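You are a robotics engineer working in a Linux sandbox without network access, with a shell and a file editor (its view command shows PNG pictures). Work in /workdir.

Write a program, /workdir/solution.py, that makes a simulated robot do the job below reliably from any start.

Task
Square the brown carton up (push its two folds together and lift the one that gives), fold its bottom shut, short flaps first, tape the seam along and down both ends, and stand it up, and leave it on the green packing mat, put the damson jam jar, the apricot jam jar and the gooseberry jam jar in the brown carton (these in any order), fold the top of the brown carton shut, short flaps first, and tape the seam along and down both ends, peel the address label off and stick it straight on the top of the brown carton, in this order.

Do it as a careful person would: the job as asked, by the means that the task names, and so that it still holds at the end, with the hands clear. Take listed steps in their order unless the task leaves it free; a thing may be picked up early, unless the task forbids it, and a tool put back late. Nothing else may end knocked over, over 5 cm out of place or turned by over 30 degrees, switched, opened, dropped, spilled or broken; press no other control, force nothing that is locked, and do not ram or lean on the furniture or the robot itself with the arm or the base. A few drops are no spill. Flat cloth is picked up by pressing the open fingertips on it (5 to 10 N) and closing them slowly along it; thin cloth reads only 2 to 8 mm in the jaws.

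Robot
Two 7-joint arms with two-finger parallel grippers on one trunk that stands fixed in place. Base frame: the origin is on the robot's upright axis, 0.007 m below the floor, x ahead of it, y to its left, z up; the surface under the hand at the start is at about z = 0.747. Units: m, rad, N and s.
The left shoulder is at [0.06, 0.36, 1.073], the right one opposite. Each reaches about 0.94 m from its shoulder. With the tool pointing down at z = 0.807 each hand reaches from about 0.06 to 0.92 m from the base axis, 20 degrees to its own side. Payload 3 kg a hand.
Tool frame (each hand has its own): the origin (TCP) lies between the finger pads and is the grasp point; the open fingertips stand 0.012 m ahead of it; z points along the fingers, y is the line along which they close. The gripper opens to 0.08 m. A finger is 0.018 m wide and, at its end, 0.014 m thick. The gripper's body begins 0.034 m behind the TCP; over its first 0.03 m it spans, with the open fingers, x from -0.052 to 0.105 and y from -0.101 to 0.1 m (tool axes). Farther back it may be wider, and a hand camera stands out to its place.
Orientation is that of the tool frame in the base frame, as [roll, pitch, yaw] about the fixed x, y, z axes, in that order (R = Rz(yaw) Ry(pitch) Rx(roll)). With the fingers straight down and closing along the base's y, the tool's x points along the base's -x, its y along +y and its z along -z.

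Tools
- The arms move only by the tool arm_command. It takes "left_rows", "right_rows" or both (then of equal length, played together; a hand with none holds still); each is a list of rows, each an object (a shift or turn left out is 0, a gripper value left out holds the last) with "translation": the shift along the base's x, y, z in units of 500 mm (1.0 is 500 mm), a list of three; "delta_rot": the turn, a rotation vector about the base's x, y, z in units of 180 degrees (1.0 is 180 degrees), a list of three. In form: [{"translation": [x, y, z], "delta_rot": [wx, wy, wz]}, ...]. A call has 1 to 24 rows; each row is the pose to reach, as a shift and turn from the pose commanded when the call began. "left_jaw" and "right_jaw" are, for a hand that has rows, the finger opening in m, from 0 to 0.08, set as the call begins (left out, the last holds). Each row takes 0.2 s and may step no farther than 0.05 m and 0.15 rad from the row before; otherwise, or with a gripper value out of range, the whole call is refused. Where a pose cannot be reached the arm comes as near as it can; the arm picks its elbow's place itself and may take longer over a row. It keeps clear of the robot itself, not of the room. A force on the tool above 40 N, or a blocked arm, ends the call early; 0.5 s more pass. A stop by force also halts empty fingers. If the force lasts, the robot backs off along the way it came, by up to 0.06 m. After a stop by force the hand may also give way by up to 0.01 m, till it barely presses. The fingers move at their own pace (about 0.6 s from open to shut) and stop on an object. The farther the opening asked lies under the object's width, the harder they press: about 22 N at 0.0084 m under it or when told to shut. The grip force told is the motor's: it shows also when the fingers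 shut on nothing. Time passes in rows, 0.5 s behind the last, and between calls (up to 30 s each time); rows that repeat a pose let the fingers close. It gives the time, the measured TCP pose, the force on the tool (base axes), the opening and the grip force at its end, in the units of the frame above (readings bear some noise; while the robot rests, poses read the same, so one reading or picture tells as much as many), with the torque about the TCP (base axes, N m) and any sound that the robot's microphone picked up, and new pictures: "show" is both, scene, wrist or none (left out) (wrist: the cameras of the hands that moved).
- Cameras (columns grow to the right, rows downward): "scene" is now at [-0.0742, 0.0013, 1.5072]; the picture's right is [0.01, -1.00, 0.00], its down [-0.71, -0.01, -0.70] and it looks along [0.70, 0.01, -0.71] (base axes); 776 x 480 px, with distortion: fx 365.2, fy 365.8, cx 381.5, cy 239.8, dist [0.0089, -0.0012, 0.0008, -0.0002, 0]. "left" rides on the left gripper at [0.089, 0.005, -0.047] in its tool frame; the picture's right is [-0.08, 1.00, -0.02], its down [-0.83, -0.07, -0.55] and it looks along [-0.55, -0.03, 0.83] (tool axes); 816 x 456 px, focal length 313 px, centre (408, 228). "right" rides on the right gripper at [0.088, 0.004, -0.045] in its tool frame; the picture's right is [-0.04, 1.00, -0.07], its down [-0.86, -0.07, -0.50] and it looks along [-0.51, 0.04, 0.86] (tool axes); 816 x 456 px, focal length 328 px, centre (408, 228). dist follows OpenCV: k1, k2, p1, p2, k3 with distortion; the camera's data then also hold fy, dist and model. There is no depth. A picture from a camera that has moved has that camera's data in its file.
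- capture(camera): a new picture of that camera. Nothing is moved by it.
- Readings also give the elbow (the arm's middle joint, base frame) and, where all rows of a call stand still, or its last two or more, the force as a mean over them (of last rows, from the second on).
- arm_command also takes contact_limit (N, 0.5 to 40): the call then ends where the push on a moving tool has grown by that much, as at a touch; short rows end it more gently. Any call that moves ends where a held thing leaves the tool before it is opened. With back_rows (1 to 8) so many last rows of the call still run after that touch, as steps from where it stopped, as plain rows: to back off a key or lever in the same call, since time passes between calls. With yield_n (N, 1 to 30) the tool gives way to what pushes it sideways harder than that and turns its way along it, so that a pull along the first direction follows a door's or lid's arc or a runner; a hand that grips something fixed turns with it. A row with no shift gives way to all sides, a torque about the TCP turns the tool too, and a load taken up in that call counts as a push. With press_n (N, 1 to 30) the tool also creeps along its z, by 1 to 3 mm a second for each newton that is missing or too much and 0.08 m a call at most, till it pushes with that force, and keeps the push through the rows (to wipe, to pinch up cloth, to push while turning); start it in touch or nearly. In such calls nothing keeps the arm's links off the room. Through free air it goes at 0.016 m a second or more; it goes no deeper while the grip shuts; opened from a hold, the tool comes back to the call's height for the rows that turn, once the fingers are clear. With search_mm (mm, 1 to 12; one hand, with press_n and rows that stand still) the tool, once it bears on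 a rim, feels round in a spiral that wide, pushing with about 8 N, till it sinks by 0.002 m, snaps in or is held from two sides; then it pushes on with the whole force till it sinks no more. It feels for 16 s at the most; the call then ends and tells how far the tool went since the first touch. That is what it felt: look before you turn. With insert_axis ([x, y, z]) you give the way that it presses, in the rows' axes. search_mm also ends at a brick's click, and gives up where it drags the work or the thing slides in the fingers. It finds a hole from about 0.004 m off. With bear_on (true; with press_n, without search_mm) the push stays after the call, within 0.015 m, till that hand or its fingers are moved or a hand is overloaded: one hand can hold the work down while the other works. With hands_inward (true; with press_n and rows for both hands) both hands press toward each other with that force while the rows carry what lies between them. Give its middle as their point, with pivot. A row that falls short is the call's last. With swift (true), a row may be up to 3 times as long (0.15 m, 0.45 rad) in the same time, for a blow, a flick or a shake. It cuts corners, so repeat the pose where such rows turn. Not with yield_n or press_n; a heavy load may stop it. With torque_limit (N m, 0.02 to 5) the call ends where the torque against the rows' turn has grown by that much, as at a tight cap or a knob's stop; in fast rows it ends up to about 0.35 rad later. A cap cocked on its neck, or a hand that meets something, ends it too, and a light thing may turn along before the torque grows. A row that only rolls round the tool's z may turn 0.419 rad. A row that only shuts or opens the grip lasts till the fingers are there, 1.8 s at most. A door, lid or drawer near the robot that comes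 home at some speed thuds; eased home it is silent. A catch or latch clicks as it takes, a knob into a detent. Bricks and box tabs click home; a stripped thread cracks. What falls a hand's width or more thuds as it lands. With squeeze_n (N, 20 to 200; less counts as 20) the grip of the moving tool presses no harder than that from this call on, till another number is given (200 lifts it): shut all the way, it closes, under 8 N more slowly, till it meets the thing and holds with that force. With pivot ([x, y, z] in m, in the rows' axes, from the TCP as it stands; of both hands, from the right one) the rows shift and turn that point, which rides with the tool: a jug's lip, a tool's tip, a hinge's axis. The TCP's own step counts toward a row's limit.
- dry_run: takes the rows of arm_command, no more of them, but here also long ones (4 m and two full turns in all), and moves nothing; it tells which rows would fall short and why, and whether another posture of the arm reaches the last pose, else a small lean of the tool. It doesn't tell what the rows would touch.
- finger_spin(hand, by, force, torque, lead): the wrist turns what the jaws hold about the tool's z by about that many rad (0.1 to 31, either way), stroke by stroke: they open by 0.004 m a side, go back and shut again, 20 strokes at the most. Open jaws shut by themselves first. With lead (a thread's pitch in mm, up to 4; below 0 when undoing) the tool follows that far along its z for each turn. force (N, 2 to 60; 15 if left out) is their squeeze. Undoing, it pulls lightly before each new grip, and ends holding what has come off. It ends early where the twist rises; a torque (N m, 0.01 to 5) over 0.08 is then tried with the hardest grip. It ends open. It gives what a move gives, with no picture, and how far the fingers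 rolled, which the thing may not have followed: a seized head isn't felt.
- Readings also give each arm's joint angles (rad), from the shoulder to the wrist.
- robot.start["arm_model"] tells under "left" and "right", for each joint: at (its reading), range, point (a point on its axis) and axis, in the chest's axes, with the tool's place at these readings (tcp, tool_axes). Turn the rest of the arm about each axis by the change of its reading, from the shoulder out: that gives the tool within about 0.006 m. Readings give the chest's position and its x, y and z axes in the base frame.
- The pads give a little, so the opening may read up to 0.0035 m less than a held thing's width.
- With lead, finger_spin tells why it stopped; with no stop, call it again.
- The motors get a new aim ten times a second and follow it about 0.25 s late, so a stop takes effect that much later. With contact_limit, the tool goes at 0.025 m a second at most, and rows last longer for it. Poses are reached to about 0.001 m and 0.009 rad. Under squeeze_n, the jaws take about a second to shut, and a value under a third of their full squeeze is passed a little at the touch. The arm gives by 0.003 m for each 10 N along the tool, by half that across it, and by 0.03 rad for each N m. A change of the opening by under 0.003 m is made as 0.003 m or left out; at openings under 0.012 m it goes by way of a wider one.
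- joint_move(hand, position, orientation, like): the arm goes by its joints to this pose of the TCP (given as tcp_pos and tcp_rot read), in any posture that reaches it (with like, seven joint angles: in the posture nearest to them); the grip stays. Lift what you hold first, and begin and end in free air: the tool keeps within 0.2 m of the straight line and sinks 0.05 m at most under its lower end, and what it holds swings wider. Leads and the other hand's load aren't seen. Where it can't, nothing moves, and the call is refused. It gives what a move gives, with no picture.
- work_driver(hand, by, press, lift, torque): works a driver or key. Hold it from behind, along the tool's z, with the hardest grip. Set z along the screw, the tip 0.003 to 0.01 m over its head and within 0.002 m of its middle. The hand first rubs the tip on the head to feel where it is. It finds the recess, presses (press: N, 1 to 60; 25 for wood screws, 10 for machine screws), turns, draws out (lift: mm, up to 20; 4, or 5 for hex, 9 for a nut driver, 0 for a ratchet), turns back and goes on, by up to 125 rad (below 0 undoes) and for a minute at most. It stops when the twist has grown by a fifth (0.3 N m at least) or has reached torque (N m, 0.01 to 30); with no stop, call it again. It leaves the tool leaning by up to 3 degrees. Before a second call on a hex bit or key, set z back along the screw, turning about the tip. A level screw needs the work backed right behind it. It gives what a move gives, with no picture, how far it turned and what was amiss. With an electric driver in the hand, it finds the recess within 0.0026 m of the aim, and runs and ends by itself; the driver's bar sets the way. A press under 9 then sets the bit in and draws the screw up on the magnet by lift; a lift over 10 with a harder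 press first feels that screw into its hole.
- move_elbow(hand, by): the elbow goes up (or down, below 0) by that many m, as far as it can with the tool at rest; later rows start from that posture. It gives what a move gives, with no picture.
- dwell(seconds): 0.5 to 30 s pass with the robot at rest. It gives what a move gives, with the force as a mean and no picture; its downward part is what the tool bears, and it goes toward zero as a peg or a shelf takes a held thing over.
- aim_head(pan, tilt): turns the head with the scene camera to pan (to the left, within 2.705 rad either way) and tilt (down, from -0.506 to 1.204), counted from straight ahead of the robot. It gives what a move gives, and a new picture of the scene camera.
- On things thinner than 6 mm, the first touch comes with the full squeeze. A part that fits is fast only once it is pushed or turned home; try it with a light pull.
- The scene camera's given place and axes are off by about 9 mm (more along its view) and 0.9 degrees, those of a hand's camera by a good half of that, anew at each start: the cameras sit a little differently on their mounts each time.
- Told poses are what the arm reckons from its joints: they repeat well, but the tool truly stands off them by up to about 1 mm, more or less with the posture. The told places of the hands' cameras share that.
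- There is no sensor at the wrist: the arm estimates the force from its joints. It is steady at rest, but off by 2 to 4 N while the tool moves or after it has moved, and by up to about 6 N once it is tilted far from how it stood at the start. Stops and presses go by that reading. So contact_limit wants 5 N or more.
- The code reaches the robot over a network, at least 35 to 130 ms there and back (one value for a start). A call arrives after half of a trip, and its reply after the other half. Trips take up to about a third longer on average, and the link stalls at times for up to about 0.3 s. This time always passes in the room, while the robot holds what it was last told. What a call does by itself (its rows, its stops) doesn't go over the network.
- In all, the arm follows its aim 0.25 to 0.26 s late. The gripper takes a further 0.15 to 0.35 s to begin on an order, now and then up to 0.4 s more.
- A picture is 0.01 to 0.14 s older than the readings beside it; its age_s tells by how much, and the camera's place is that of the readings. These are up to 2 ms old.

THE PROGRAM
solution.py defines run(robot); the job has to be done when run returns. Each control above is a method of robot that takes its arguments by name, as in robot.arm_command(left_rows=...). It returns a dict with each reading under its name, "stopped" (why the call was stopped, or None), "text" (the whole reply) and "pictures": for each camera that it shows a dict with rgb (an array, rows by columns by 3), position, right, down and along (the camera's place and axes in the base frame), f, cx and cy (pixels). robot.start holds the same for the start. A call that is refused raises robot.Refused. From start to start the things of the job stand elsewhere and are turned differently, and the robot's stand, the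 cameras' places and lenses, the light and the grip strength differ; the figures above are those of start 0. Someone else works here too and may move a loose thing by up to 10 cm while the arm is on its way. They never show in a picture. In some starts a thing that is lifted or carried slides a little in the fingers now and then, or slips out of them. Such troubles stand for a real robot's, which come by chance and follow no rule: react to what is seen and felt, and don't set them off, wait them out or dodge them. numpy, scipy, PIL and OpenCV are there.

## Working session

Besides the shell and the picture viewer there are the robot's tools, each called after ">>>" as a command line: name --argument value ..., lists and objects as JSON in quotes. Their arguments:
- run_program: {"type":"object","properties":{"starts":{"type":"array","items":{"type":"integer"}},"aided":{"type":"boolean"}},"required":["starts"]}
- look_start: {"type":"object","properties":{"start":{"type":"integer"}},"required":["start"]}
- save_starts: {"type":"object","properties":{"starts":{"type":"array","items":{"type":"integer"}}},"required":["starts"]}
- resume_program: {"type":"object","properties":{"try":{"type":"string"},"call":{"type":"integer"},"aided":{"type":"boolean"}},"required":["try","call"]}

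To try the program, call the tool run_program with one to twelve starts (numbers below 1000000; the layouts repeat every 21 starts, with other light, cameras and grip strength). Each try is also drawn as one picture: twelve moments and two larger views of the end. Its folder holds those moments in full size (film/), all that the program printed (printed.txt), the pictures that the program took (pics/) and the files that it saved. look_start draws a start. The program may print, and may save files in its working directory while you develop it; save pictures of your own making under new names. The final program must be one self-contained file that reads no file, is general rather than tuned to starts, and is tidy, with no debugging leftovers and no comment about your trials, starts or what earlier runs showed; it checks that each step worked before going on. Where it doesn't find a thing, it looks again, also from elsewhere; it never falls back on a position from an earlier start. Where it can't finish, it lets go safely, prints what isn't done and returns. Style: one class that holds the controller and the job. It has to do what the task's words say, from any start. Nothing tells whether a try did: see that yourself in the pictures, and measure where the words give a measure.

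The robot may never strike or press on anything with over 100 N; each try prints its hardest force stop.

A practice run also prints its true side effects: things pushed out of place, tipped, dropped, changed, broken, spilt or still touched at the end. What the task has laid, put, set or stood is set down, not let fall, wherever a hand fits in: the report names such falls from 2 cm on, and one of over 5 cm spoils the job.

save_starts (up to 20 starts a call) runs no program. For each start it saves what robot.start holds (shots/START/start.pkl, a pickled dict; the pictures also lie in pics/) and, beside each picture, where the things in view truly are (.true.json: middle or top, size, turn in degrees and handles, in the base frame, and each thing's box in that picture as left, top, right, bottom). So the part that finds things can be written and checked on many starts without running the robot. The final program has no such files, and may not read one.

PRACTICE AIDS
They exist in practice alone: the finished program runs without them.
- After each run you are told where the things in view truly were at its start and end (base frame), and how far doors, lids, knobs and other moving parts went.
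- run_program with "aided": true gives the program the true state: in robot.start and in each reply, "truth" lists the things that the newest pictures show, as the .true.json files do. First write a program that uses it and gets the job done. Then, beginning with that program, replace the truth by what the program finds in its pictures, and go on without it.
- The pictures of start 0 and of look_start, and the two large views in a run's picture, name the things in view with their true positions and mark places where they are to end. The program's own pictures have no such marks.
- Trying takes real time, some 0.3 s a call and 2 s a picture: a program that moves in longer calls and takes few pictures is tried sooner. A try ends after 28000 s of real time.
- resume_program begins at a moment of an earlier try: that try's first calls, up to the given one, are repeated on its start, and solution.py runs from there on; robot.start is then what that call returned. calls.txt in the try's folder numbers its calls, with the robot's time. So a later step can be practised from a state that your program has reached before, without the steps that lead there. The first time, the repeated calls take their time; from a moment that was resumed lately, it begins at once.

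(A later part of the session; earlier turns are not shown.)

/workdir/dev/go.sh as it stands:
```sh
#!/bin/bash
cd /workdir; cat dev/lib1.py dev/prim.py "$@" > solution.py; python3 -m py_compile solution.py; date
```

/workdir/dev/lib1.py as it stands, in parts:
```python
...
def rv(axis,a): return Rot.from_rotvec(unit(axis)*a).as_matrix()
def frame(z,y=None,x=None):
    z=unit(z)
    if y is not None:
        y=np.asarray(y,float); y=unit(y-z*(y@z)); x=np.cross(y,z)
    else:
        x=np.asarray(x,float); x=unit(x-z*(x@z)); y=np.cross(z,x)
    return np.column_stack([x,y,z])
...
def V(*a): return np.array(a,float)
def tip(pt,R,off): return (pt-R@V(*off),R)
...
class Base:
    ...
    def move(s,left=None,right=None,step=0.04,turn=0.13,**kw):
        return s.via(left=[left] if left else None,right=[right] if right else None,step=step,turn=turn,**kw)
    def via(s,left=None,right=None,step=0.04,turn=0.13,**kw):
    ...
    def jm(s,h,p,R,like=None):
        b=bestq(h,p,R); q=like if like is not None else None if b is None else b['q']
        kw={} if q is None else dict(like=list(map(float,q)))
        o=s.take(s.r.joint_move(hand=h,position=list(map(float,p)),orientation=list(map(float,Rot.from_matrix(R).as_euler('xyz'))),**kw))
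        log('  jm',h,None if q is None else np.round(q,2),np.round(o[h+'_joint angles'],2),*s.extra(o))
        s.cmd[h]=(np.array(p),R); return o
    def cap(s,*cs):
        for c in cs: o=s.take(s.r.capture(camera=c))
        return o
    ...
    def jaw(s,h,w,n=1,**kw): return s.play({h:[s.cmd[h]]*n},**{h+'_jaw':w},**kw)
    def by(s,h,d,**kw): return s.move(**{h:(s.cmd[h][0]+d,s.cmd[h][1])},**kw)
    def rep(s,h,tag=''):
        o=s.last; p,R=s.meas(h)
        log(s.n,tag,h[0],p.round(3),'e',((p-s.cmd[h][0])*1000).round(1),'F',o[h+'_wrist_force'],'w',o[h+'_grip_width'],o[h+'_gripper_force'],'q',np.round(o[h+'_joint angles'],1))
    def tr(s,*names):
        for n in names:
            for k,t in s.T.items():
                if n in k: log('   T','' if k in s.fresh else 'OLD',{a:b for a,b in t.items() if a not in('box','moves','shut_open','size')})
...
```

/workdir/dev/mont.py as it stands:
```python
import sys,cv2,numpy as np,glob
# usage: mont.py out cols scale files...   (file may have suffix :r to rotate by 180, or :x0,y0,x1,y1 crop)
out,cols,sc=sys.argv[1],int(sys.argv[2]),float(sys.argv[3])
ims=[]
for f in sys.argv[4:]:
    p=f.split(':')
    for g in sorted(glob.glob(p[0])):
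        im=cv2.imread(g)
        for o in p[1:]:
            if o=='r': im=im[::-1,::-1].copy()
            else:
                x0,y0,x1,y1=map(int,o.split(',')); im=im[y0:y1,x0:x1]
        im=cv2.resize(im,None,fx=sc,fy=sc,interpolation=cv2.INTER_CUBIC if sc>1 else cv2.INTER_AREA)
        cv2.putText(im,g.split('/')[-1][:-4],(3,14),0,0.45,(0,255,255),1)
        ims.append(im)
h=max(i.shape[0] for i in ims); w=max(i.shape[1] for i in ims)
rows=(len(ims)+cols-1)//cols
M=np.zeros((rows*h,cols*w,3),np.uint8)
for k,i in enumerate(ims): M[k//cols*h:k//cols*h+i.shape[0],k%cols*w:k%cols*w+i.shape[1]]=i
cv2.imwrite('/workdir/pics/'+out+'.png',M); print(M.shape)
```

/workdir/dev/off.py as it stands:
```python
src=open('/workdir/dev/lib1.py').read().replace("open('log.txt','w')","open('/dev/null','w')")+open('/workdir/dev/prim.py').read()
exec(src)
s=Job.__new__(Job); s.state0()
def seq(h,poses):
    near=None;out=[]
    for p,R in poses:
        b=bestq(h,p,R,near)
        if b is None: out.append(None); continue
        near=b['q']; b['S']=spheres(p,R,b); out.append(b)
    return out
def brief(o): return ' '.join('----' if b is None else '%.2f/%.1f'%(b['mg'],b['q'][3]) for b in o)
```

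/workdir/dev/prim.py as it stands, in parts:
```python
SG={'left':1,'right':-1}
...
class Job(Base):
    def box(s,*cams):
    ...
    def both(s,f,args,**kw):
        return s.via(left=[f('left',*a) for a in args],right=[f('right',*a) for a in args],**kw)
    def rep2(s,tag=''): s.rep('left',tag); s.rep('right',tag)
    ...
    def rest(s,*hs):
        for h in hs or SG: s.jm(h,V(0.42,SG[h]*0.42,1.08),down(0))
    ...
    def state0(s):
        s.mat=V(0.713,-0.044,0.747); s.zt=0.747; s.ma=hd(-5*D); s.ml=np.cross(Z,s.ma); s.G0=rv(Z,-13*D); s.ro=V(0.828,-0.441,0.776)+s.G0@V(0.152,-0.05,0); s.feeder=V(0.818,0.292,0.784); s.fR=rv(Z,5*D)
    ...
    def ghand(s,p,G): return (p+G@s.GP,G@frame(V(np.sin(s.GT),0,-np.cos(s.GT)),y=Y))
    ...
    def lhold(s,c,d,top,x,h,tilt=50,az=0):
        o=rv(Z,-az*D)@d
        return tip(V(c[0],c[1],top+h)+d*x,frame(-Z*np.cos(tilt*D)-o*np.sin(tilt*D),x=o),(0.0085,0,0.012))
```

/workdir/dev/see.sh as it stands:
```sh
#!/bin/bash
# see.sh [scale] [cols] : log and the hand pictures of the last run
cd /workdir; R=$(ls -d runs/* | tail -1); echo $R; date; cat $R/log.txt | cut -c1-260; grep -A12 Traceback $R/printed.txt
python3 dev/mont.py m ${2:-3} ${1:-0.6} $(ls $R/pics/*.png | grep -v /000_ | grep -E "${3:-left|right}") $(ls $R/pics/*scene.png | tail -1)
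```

```bash
cd /workdir && dev/see.sh 0.7 3 left; python3 dev/mont.py m 3 3 $(ls runs/034_start0/pics/*scene.png | grep -v 000_ | sed 's/$/:320,140,480,290/')
```

```text
runs/034_start0
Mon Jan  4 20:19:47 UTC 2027
  ! 2 heard: rip
2 0.114 -0.012 30 [-8.1 -0.8 -2.8] 0.0223 [ 0.6 -1.8 14.3]
3 0.114 -0.016 30 [-7.1  0.  -2.1] 0.0223 [ 0.7 -1.5 14.1]
  ! 4 heard: rip
4 0.114 -0.02 30 [-6.9  0.2 -2.6] 0.0223 [ 0.6 -1.5 14.1]
5 0.114 -0.024 30 [-4.4 -0.2 -3.4] 0.0223 [ 0.5 -1.3 14.3]
6 0.114 -0.028 30 [-5.1 -1.7 -2.1] 0.0223 [ 0.4 -1.5 14.2]
7 0.114 -0.032 30 [-3.5  0.  -3.6] 0.0223 [-0.1 -1.  15. ]
8 0.114 -0.036 30 [-5.5  0.3 -1.8] 0.0223 [ 0.6 -1.6 14.3]
  ! 9 heard: rip
9 0.114 -0.04 30 [-6.7  1.2 -2.9] 0.0223 [ 0.9 -1.7 13.9]
10 0.114 -0.044 30 [-7.2  0.8 -3.7] 0.0223 [-0.4 -0.7 14.6]
11 0.114 -0.048 30 [-4.6  0.2 -3.4] 0.0223 [ 0.6 -1.1 14.1]
12 0.114 -0.052 30 [-5.4  0.6 -2.9] 0.0223 [-0.7 -0.6 15.1]
13 0.114 -0.056 30 [-3.9  0.3 -2.4] 0.0223 [ 0.2 -1.3 14.2]
14 0.114 -0.06 30 [-4.7 -0.5 -2.1] 0.0223 [ 0.3 -1.1 14.3]
15 0.114 -0.064 30 [-4.3 -0.7 -1.9] 0.0223 [ 0.3 -1.2 14.2]
16 0.114 -0.068 30 [-4.  -1.2 -2.5] 0.0223 [ 0.5 -1.3 14. ]
17 0.114 -0.072 30 [-3.9 -1.  -3.7] 0.0223 [ 0.5 -1.3 14.2]
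18 0.119 -0.06 30 [-2.3  0.  -4.1] 0.0223 [ 0.3 -1.  14.2]
19 0.119 -0.06 45 [-3.3  1.  -4.6] 0.0223 [-0.1 -1.  14.6]
20 0.122 -0.06 55 [ 0.3 -1.1 -3.9] 0.0223 [ 0.2 -1.4 14.2]
21 0.128 -0.06 65 [-7.4 -0.4  1.5] 0.0223 [ 0.8 -1.5 13.8]
22 0.14 -0.06 65 [-2.   0.1 -2.8] 0.0223 [ 0.2 -1.2 14.2]
23 0.16 -0.06 65 [-0.6  0.5 -4.8] 0.0223 [ 0.3 -1.3 14.2]
24 0.18 -0.06 65 [-1.7  1.1 -3.6] 0.0223 [ 0.2 -1.1 14.1]
  ! 25 heard: snap
25 0.2 -0.06 65 [-1.7 -0.1 -2.7] 0.0223 [ 0.1 -0.9 14.5]
26 0.2 -0.03 65 [-0.8 -0.4 -5.8] 0.0223 [ 0.3 -1.  14.2]
27 0.2 0 65 [-1.8 -1.2 -5. ] 0.0223 [-0.1 -0.9 14.1]
28 0.2 0.03 65 [-0.9  0.5 -4.7] 0.0223 [ 0.4 -1.3 13.8]
30  A bb=90.4 bt=0.6 bw=92.4 fb=90.5 ft=0.9 lt=0 lw=87.6 rb=95.8 rw=87.6
   box [ 0.6617 -0.039   0.866 ] l [1. 0. 0.] a [ 0. -0. -1.] res 0.001
(336, 1629, 3)
(450, 1440, 3)
```

View /workdir/pics/m.png

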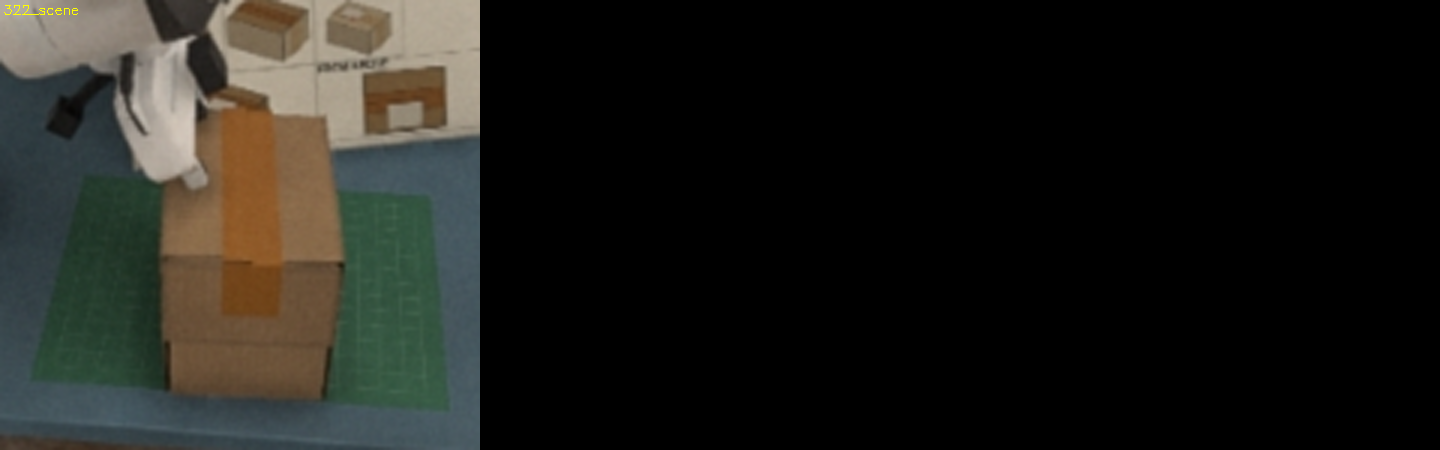

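```bash
cd /workdir
cat >> dev/prim.py <<'EOF'
    def putgun(s):
        ro=V(s.ro[0],s.ro[1],s.zt+0.029)
        s.move(right=s.ghand(ro+0.15*Z,s.G0),step=0.03,turn=0.1); s.move(right=s.ghand(ro+0.02*Z,s.G0),step=0.02); s.move(right=s.ghand(ro,s.G0),step=0.004); s.rep('right','gun down')
        s.jaw('right',0.05); s.move(right=s.ghand(ro+0.15*Z,s.G0),step=0.02)
    def tumble(s,c,e,half,grip,rho,c2,lift,jaw=0.05,bite=0.006):
        f=np.cross(e,Z)
        def pose(h,gap,k,cc):
            o=SG[h]*e; Q=rv(e,90*k*D)
            return tip(cc+Q@(f*grip[0]+Z*grip[1])+o*(half+gap),Q@rv(e,-rho*D)@frame(-o,x=Z),(0,0,0.0115))
        for h in SG: s.jm(h,*pose(h,0.06,0,c+0.1*Z))
        s.both(pose,[(0.03,0,c)],left_jaw=jaw,right_jaw=jaw); s.rep2('beside')
        s.both(pose,[(-bite,0,c)],step=0.006); s.rep2('squeeze')
        way=[(-bite,k,c+(c2-c)*k+Z*(0.008+lift*np.sin(np.pi*k)**0.9)) for k in np.linspace(0,0.9999,13)]
        s.both(pose,way,step=0.01,turn=0.07); s.rep2('turned')
        s.both(pose,[(-bite,1,c2)],step=0.004); s.rep2('down')
        s.both(pose,[(0.03,1,c2)],step=0.008); s.both(pose,[(0.1,1,c2+0.1*Z)])
    def raise_(s,h,edge,f,height,length,edge2,lean=0):
        # edge: far bottom edge on the table; the upper flap's tip is `length` nearer and `height` up
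        e=np.cross(Z,f)
        def pose(k,back=0):
            Q=rv(e,90*k*D); return (edge+(edge2-edge)*k+Q@(Z*height-f*(length-0.014+back)),Q@frame(f,x=SG[h]*e))
        s.jm(h,*pose(0,0.05)); s.move(**{h:pose(0,0.04),h+'_jaw':0.04}); s.move(**{h:pose(0)},step=0.015); s.jaw(h,0); s.rep(h,'pinch'); s.box()
        for ks in ((0.125,0.25),(0.375,0.5),(0.625,0.75),(0.875,1)):
            s.via(**{h:[pose(k) for k in ks]},step=0.015,turn=0.07); s.rep(h); s.box()
        s.jaw(h,0.04); s.by(h,0.08*Z)
EOF
cat > dev/e7.py <<'EOF'
def run(robot):
    s=Job(robot); s.state0(); zt=s.zt
    s.by('left',0.1*Z); s.putgun(); s.cap('right'); s.tr('gun')
    c=V(0.6617,-0.039,0.866)
    s.tumble(c,Y,0.0745,(-0.04,0.02),45,V(0.72,-0.04,zt+0.1036),0.05); s.rest('left'); c,B=s.box('scene','right')
    s.raise_('right',V(c[0]+0.05,c[1],zt),X,0.2054,0.164,V(0.67-0.1036,-0.06,zt)); s.box('scene','right')
EOF
dev/go.sh dev/e7.py; cat > /tmp/k.py <<'EOF'
exec(open('/workdir/dev/off.py').read())
for cy in (-0.18,-0.04,0.05):
  for H,L,x0,x1 in((0.2054,0.164,0.77,0.566),(0.2054,0.164,0.77,0.62),(0.145,0.236,0.77,0.58)):
    P=[(V(x0+(x1-x0)*k,cy,0.747)+rv(Y,90*k*D)@(Z*H-X*(L-0.014+b)),rv(Y,90*k*D)@frame(X,x=-Y)) for k,b in[(0,0.05)]+[(k,0) for k in np.linspace(0,1,7)]]
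    o=seq('right',P); print(cy,H,brief(o),o[0]['q'].round(1),o[4]['q'].round(1))
EOF
python3 /tmp/k.py
```

```text
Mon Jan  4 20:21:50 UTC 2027
-0.18 0.2054 0.36/2.6 0.31/2.4 0.23/2.3 0.35/2.0 0.21/1.6 0.94/1.9 1.13/1.7 0.91/1.4 [ 1.7  0.4 -1.1  2.6 -2.5  1.1  1.7] [ 1.   0.6 -0.9  1.6 -2.5 -0.4  1.4]
-0.18 0.2054 0.36/2.6 0.31/2.4 0.21/2.2 0.35/2.0 0.16/1.5 1.03/1.8 0.97/1.5 0.67/0.9 [ 1.7  0.4 -1.1  2.6 -2.5  1.1  1.7] [ 0.9  0.7 -0.9  1.5 -2.5 -0.4  1.4]
-0.18 0.145 0.30/2.7 0.38/2.6 0.30/2.6 0.49/2.4 0.32/2.0 0.45/2.1 0.11/1.8 1.15/1.6 [ 1.2  0.3 -0.5  2.7 -2.4  1.4  1.6] [ 1.4  0.5 -1.2  2.  -2.4 -0.3  1.3]
-0.04 0.2054 0.54/2.4 0.49/2.2 0.61/2.1 0.97/2.0 0.94/1.9 1.14/1.7 0.97/1.4 0.71/1.0 [ 0.8  0.3 -0.   2.4 -2.3  1.2  1.3] [ 0.3  0.4  0.1  1.9 -1.3  0.4 -0. ]
-0.04 0.2054 0.54/2.4 0.49/2.2 0.61/2.1 0.99/1.9 0.94/1.8 1.07/1.5 0.81/1.1 ---- [ 0.8  0.3 -0.   2.4 -2.3  1.2  1.3] [ 0.3  0.5  0.1  1.8 -1.2  0.4 -0.1]
-0.04 0.145 0.57/2.5 0.59/2.4 0.65/2.3 0.82/2.2 0.91/2.1 1.05/2.0 1.27/1.7 1.02/1.3 [ 1.   0.4 -0.1  2.5 -2.2  1.4  1.4] [ 0.6  0.2 -0.1  2.1 -1.3  0.3  0.1]
0.05 0.2054 0.70/2.1 0.66/2.0 0.81/1.9 1.14/1.8 1.14/1.7 1.01/1.4 0.78/1.1 ---- [ 1.   0.5 -0.1  2.1 -2.2  1.2  1.2] [ 0.3  0.6  0.3  1.7 -1.3  0.6 -0. ]
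0.05 0.2054 0.70/2.1 0.66/2.0 0.82/1.9 1.07/1.7 1.09/1.6 0.93/1.3 ---- ---- [ 1.   0.5 -0.1  2.1 -2.2  1.2  1.2] [ 0.4  0.6  0.2  1.6 -1.1  0.5 -0.1]
0.05 0.145 0.80/2.2 0.76/2.1 0.86/2.1 0.99/2.0 1.07/1.9 1.20/1.8 1.10/1.4 0.79/0.9 [ 1.2  0.5 -0.1  2.2 -2.   1.3  1.3] [ 0.6  0.3  0.   1.9 -1.2  0.5  0.1]
```

>>> resume_program --try "034_start0" --call 269 --aided true

```text
start 0: the program ran to its end; ended at 513 s after 36 calls; force stops 1, the hardest at 56 N; side effects: none; picture: runs/035_start0/film.png
truly, at the start (base frame, m): brown carton middle [0.743, -0.018, 0.749], turned -99.0 degrees; green packing mat top [0.713, -0.044, 0.747], turned -95.0 degrees; damson jam jar middle [0.518, -0.104, 0.779], turned 65.0 degrees; brown carton inside top [0.701, -0.011, 0.82], turned -99.0 degrees; apricot jam jar middle [0.553, -0.331, 0.779], turned 151.0 degrees; gooseberry jam jar middle [0.771, -0.297, 0.779], turned -94.0 degrees; address label middle [0.778, 0.288, 0.822], turned -85.0 degrees; brown carton right bottom flap middle [0.636, -0.173, 0.751], turned to -0.0 degrees (shut 90.0, open 0.0); brown carton back bottom flap middle [0.637, -0.142, 0.757], turned to 0.0 degrees (shut 90.0, open 0.0); brown carton right wall middle [0.715, -0.186, 0.751], turned to 2.0 degrees (shut 90.0, open 0.0); brown carton back wall middle [0.72, -0.156, 0.757], turned to 178.0 degrees (shut 90.0, open 0.0); brown carton left bottom flap middle [0.669, 0.025, 0.755], turned to 0.0 degrees (shut 90.0, open 0.0); label feeder middle [0.818, 0.292, 0.784], turned -85.0 degrees; brown carton front bottom flap middle [0.66, -0.004, 0.749], turned to 0.0 degrees (shut 90.0, open 0.0); brown carton left wall middle [0.748, 0.012, 0.755], turned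 to 2.0 degrees (shut 90.0, open 0.0); brown carton back top flap middle [0.803, -0.17, 0.757], turned to 0.0 degrees (shut 90.0, open 0.0)
truly, at the end (base frame, m): brown carton middle [0.763, 0.064, 0.851], turned -129.0 degrees; damson jam jar middle [0.503, -0.508, 0.779], turned 31.0 degrees; brown carton inside top [0.75, -0.018, 0.849], turned -129.0 degrees; apricot jam jar middle [0.488, -0.667, 0.779], turned 151.0 degrees; gooseberry jam jar middle [0.495, -0.588, 0.779], turned -125.0 degrees; address label middle [0.778, 0.288, 0.822], turned -85.0 degrees; brown carton right wall middle [0.716, 0.006, 0.952], turned to 88.4 degrees (shut 90.0, open 0.0); brown carton right bottom flap middle [0.748, -0.02, 0.917], turned to 93.6 degrees (shut 90.0, open 0.0); brown carton right top flap middle [0.654, 0.057, 0.952], turned to 0.0 degrees (shut 90.0, open 0.0); brown carton back bottom flap middle [0.732, -0.05, 0.851], turned to 90.4 degrees (shut 90.0, open 0.0); brown carton front bottom flap middle [0.778, 0.006, 0.85], turned to 90.5 degrees (shut 90.0, open 0.0); brown carton back wall middle [0.672, -0.047, 0.85], turned to 91.6 degrees (shut 90.0, open 0.0); brown carton back top flap middle [0.607, 0.006, 0.85], turned to 0.5 degrees (shut 90.0, open 0.0); brown carton left bottom flap middle [0.751, -0.016, 0.784], turned to 94.8 degrees (shut 90.0, open 0.0); brown carton front top flap middle [0.698, 0.117, 0.851], turned to 1.1 degrees (shut 90.0, open 0.0); brown carton left wall middle [0.719, 0.01, 0.749], turned to 88.4 degrees (shut 90.0, open 0.0)
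truly, parts that move: brown carton right bottom flap turns from 90 (shut) to 0 (open) degrees: -0 at the start, -0 to 95.8 on the way, 93.6 at the end; brown carton back bottom flap turns from 90 (shut) to 0 (open) degrees: 0 at the start, 0 to 90.5 on the way, 90.4 at the end; brown carton right wall turns from 90 (shut) to 0 (open) degrees: 2 at the start, 2 to 88.4 on the way, 88.4 at the end; brown carton back wall turns from 90 (shut) to 0 (open) degrees: 178 at the start, 91.6 to 178 on the way, 91.6 at the end; brown carton left bottom flap turns from 90 (shut) to 0 (open) degrees: 0 at the start, 0 to 95.4 on the way, 94.8 at the end; brown carton front bottom flap turns from 90 (shut) to 0 (open) degrees: 0 at the start, 0 to 90.5 on the way, 90.5 at the end; brown carton left wall turns from 90 (shut) to 0 (open) degrees: 2 at the start, 2 to 88.4 on the way, 88.4 at the end; brown carton back top flap turns from 90 (shut) to 0 (open) degrees: 0 at the start, 0 to 0.6 on the way, 0.5 at the end
```

```bash
cd /workdir && dev/see.sh 0.55 4 scene
```

```text
runs/035_start0
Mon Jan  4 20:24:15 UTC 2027
4 gun down r [ 0.79  -0.45   0.778] e [-1.  -1.1  1.7] F [1.5, 1.0, -0.5] w 0.022 22.0 q [-0.1  0.9  0.   1.6 -0.1  0.3  0.2]
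   T  {'name': 'red tape gun', 'centre': [0.83, -0.441, 0.776], 'yaw': -13.0, 'tilt': 0, 'foot_top_z': [0.747, 0.805], 'handles': [[0.735, -0.437, 0.776]]}
  jm left [ 0.21  0.48 -0.13  2.03  1.68  1.57 -0.15] [ 0.18  0.47 -0.09  2.04  1.67  1.55 -0.15]
  jm right [-0.23  0.48  0.19  2.04  1.47  1.54 -0.15] [-0.24  0.48  0.2   2.04  1.46  1.53 -0.14]
10 beside l [0.622 0.077 0.887] e [ 0.3 -0.4  1.1] F [-0.5, -0.8, 1.7] w 0.0496 0.2 q [ 0.2  0.7 -0.   1.9  1.7  1.5 -0.3]
10 beside r [ 0.622 -0.155  0.886] e [-0.2 -0.1  0.2] F [-2.3, -2.6, 1.2] w 0.0499 0.1 q [-0.2  0.7  0.2  2.   1.5  1.5 -0.3]
11 squeeze l [0.623 0.047 0.886] e [1.4 6.1 0. ] F [-0.1, 10.4, 3.3] w 0.0496 0.2 q [ 0.2  0.7 -0.   1.9  1.8  1.5 -0.3]
11 squeeze r [ 0.623 -0.125  0.886] e [ 1.2 -5.8  0. ] F [-3.0, -10.1, 2.8] w 0.0499 0.0 q [-0.2  0.7  0.2  1.9  1.5  1.4 -0.3]
13 turned l [0.741 0.046 0.898] e [ 1.   5.9 -0.7] F [0.7, 8.3, 0.4] w 0.0496 0.6 q [ 0.2  1.  -0.   1.4  1.7  1.5  1.5]
13 turned r [ 0.741 -0.126  0.898] e [ 0.8 -5.6 -0.6] F [-2.6, -9.7, 0.3] w 0.0502 0.1 q [-0.1  1.   0.2  1.5  1.5  1.4  1.5]
14 down l [0.742 0.045 0.893] e [1.5 4.9 2.6] F [-2.3, 8.8, 8.3] w 0.0493 0.1 q [0.2 1.  0.  1.4 1.7 1.5 1.5]
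14 down r [ 0.741 -0.127  0.892] e [ 1.  -7.   1.8] F [-3.1, -11.6, 3.7] w 0.0502 0.8 q [-0.1  1.   0.2  1.5  1.5  1.4  1.5]
  jm left [-0.18 -0.58  0.01  2.61  0.01  1.11 -0.17] [-0.16 -0.58 -0.01  2.61 -0.    1.11 -0.16]
19  A bb=90.4 bt=0.5 bw=92.4 fb=90.5 ft=1.1 lb=95.4 lt=0 lw=87.6 rb=94.4 rt=-0 rw=87.6
   box [ 0.7194 -0.0411  0.8505] l [ 0.    0.04 -1.  ] a [-1.  0.  0.] res 0.002
  jm right [ 0.78  0.32 -0.02  2.37 -2.32  1.25  1.25] [ 0.77  0.32 -0.    2.37 -2.32  1.25  1.25]
23 pinch r [ 0.619 -0.041  0.952] e [-0.3  0.1 -0.2] F [-1.6, -2.6, 4.1] w 0.0 16.7 q [ 0.7  0.4 -0.   2.2 -2.4  1.2  1.2]
24  A bb=90.4 bt=0.5 bw=92.4 fb=90.5 ft=1.1 lb=95.1 lt=0 lw=87.6 rb=94.3 rt=0 rw=87.6
   box [0.7164 0.0012 0.8505] l [ 0.02  0.03 -1.  ] a [-0.81  0.59  0.  ] res 0.003
25  r [ 0.659 -0.046  0.994] e [0.1 0.3 0.2] F [-1.3, -0.6, 0.4] w 0.0 16.8 q [ 0.6  0.3 -0.1  2.  -2.1  0.6  0.9]
26  A bb=90.4 bt=0.5 bw=92.4 fb=90.5 ft=1.1 lb=95 lt=0 lw=87.6 rb=94.2 rt=0 rw=87.6
   box [0.7227 0.0004 0.8505] l [ 0.02  0.03 -1.  ] a [-0.83  0.56 -0.  ] res 0.002
27  r [ 0.707 -0.051  0.998] e [ 0.  -0.  -0.1] F [-0.6, -2.2, 1.8] w 0.0 16.9 q [ 0.4  0.4  0.   1.9 -1.2  0.3 -0.1]
28  A bb=90.4 bt=0.5 bw=92.4 fb=90.5 ft=1.1 lb=95 lt=0 lw=87.6 rb=94.2 rt=0 rw=87.6
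   box [0.7227 0.0004 0.8505] l [ 0.02  0.03 -1.  ] a [-0.83  0.56 -0.  ] res 0.002
29  r [ 0.749 -0.055  0.97 ] e [-0.2 -0.   5.3] F [0.8, -0.2, 9.1] w 0.0 17.9 q [ 0.2  0.6  0.3  1.6 -0.6  0.7 -0.8]
30  A bb=90.4 bt=0.5 bw=92.4 fb=90.5 ft=1.1 lb=95 lw=87.6 rb=94.2 rt=0 rw=87.6
   box [0.7255 0.0005 0.851 ] l [ 0.01  0.04 -1.  ] a [-0.83  0.56  0.02] res 0.002
  ! 31 stopped in row 4 (right hand): the force on the tool passed its limit at 56 N (the readings are from after the stop); the commanded pose is now the measured one
31  r [ 0.765 -0.059  0.96 ] e [0. 0. 0.] F [1.6, 1.0, -1.1] w 0.0099 0.1 q [ 0.1  0.7  0.4  1.4 -0.4  0.9 -0.9]
32  A bb=90.4 bt=0.5 bw=91.6 fb=90.5 ft=1.1 lb=94.8 lw=88.4 rb=93.6 rt=0 rw=88.4
   box [0.7222 0.0077 0.8505] l [ 0.02  0.02 -1.  ] a [-0.8   0.59 -0.  ] res 0.002
36  A bb=90.4 bt=0.5 bw=91.6 fb=90.5 ft=1.1 lb=94.8 lw=88.4 rb=93.6 rt=0 rw=88.4
   box [0.7177 0.0082 0.8505] l [ 0.02  0.02 -1.  ] a [-0.77  0.63 -0.  ] res 0.002
(792, 1708, 3)
```

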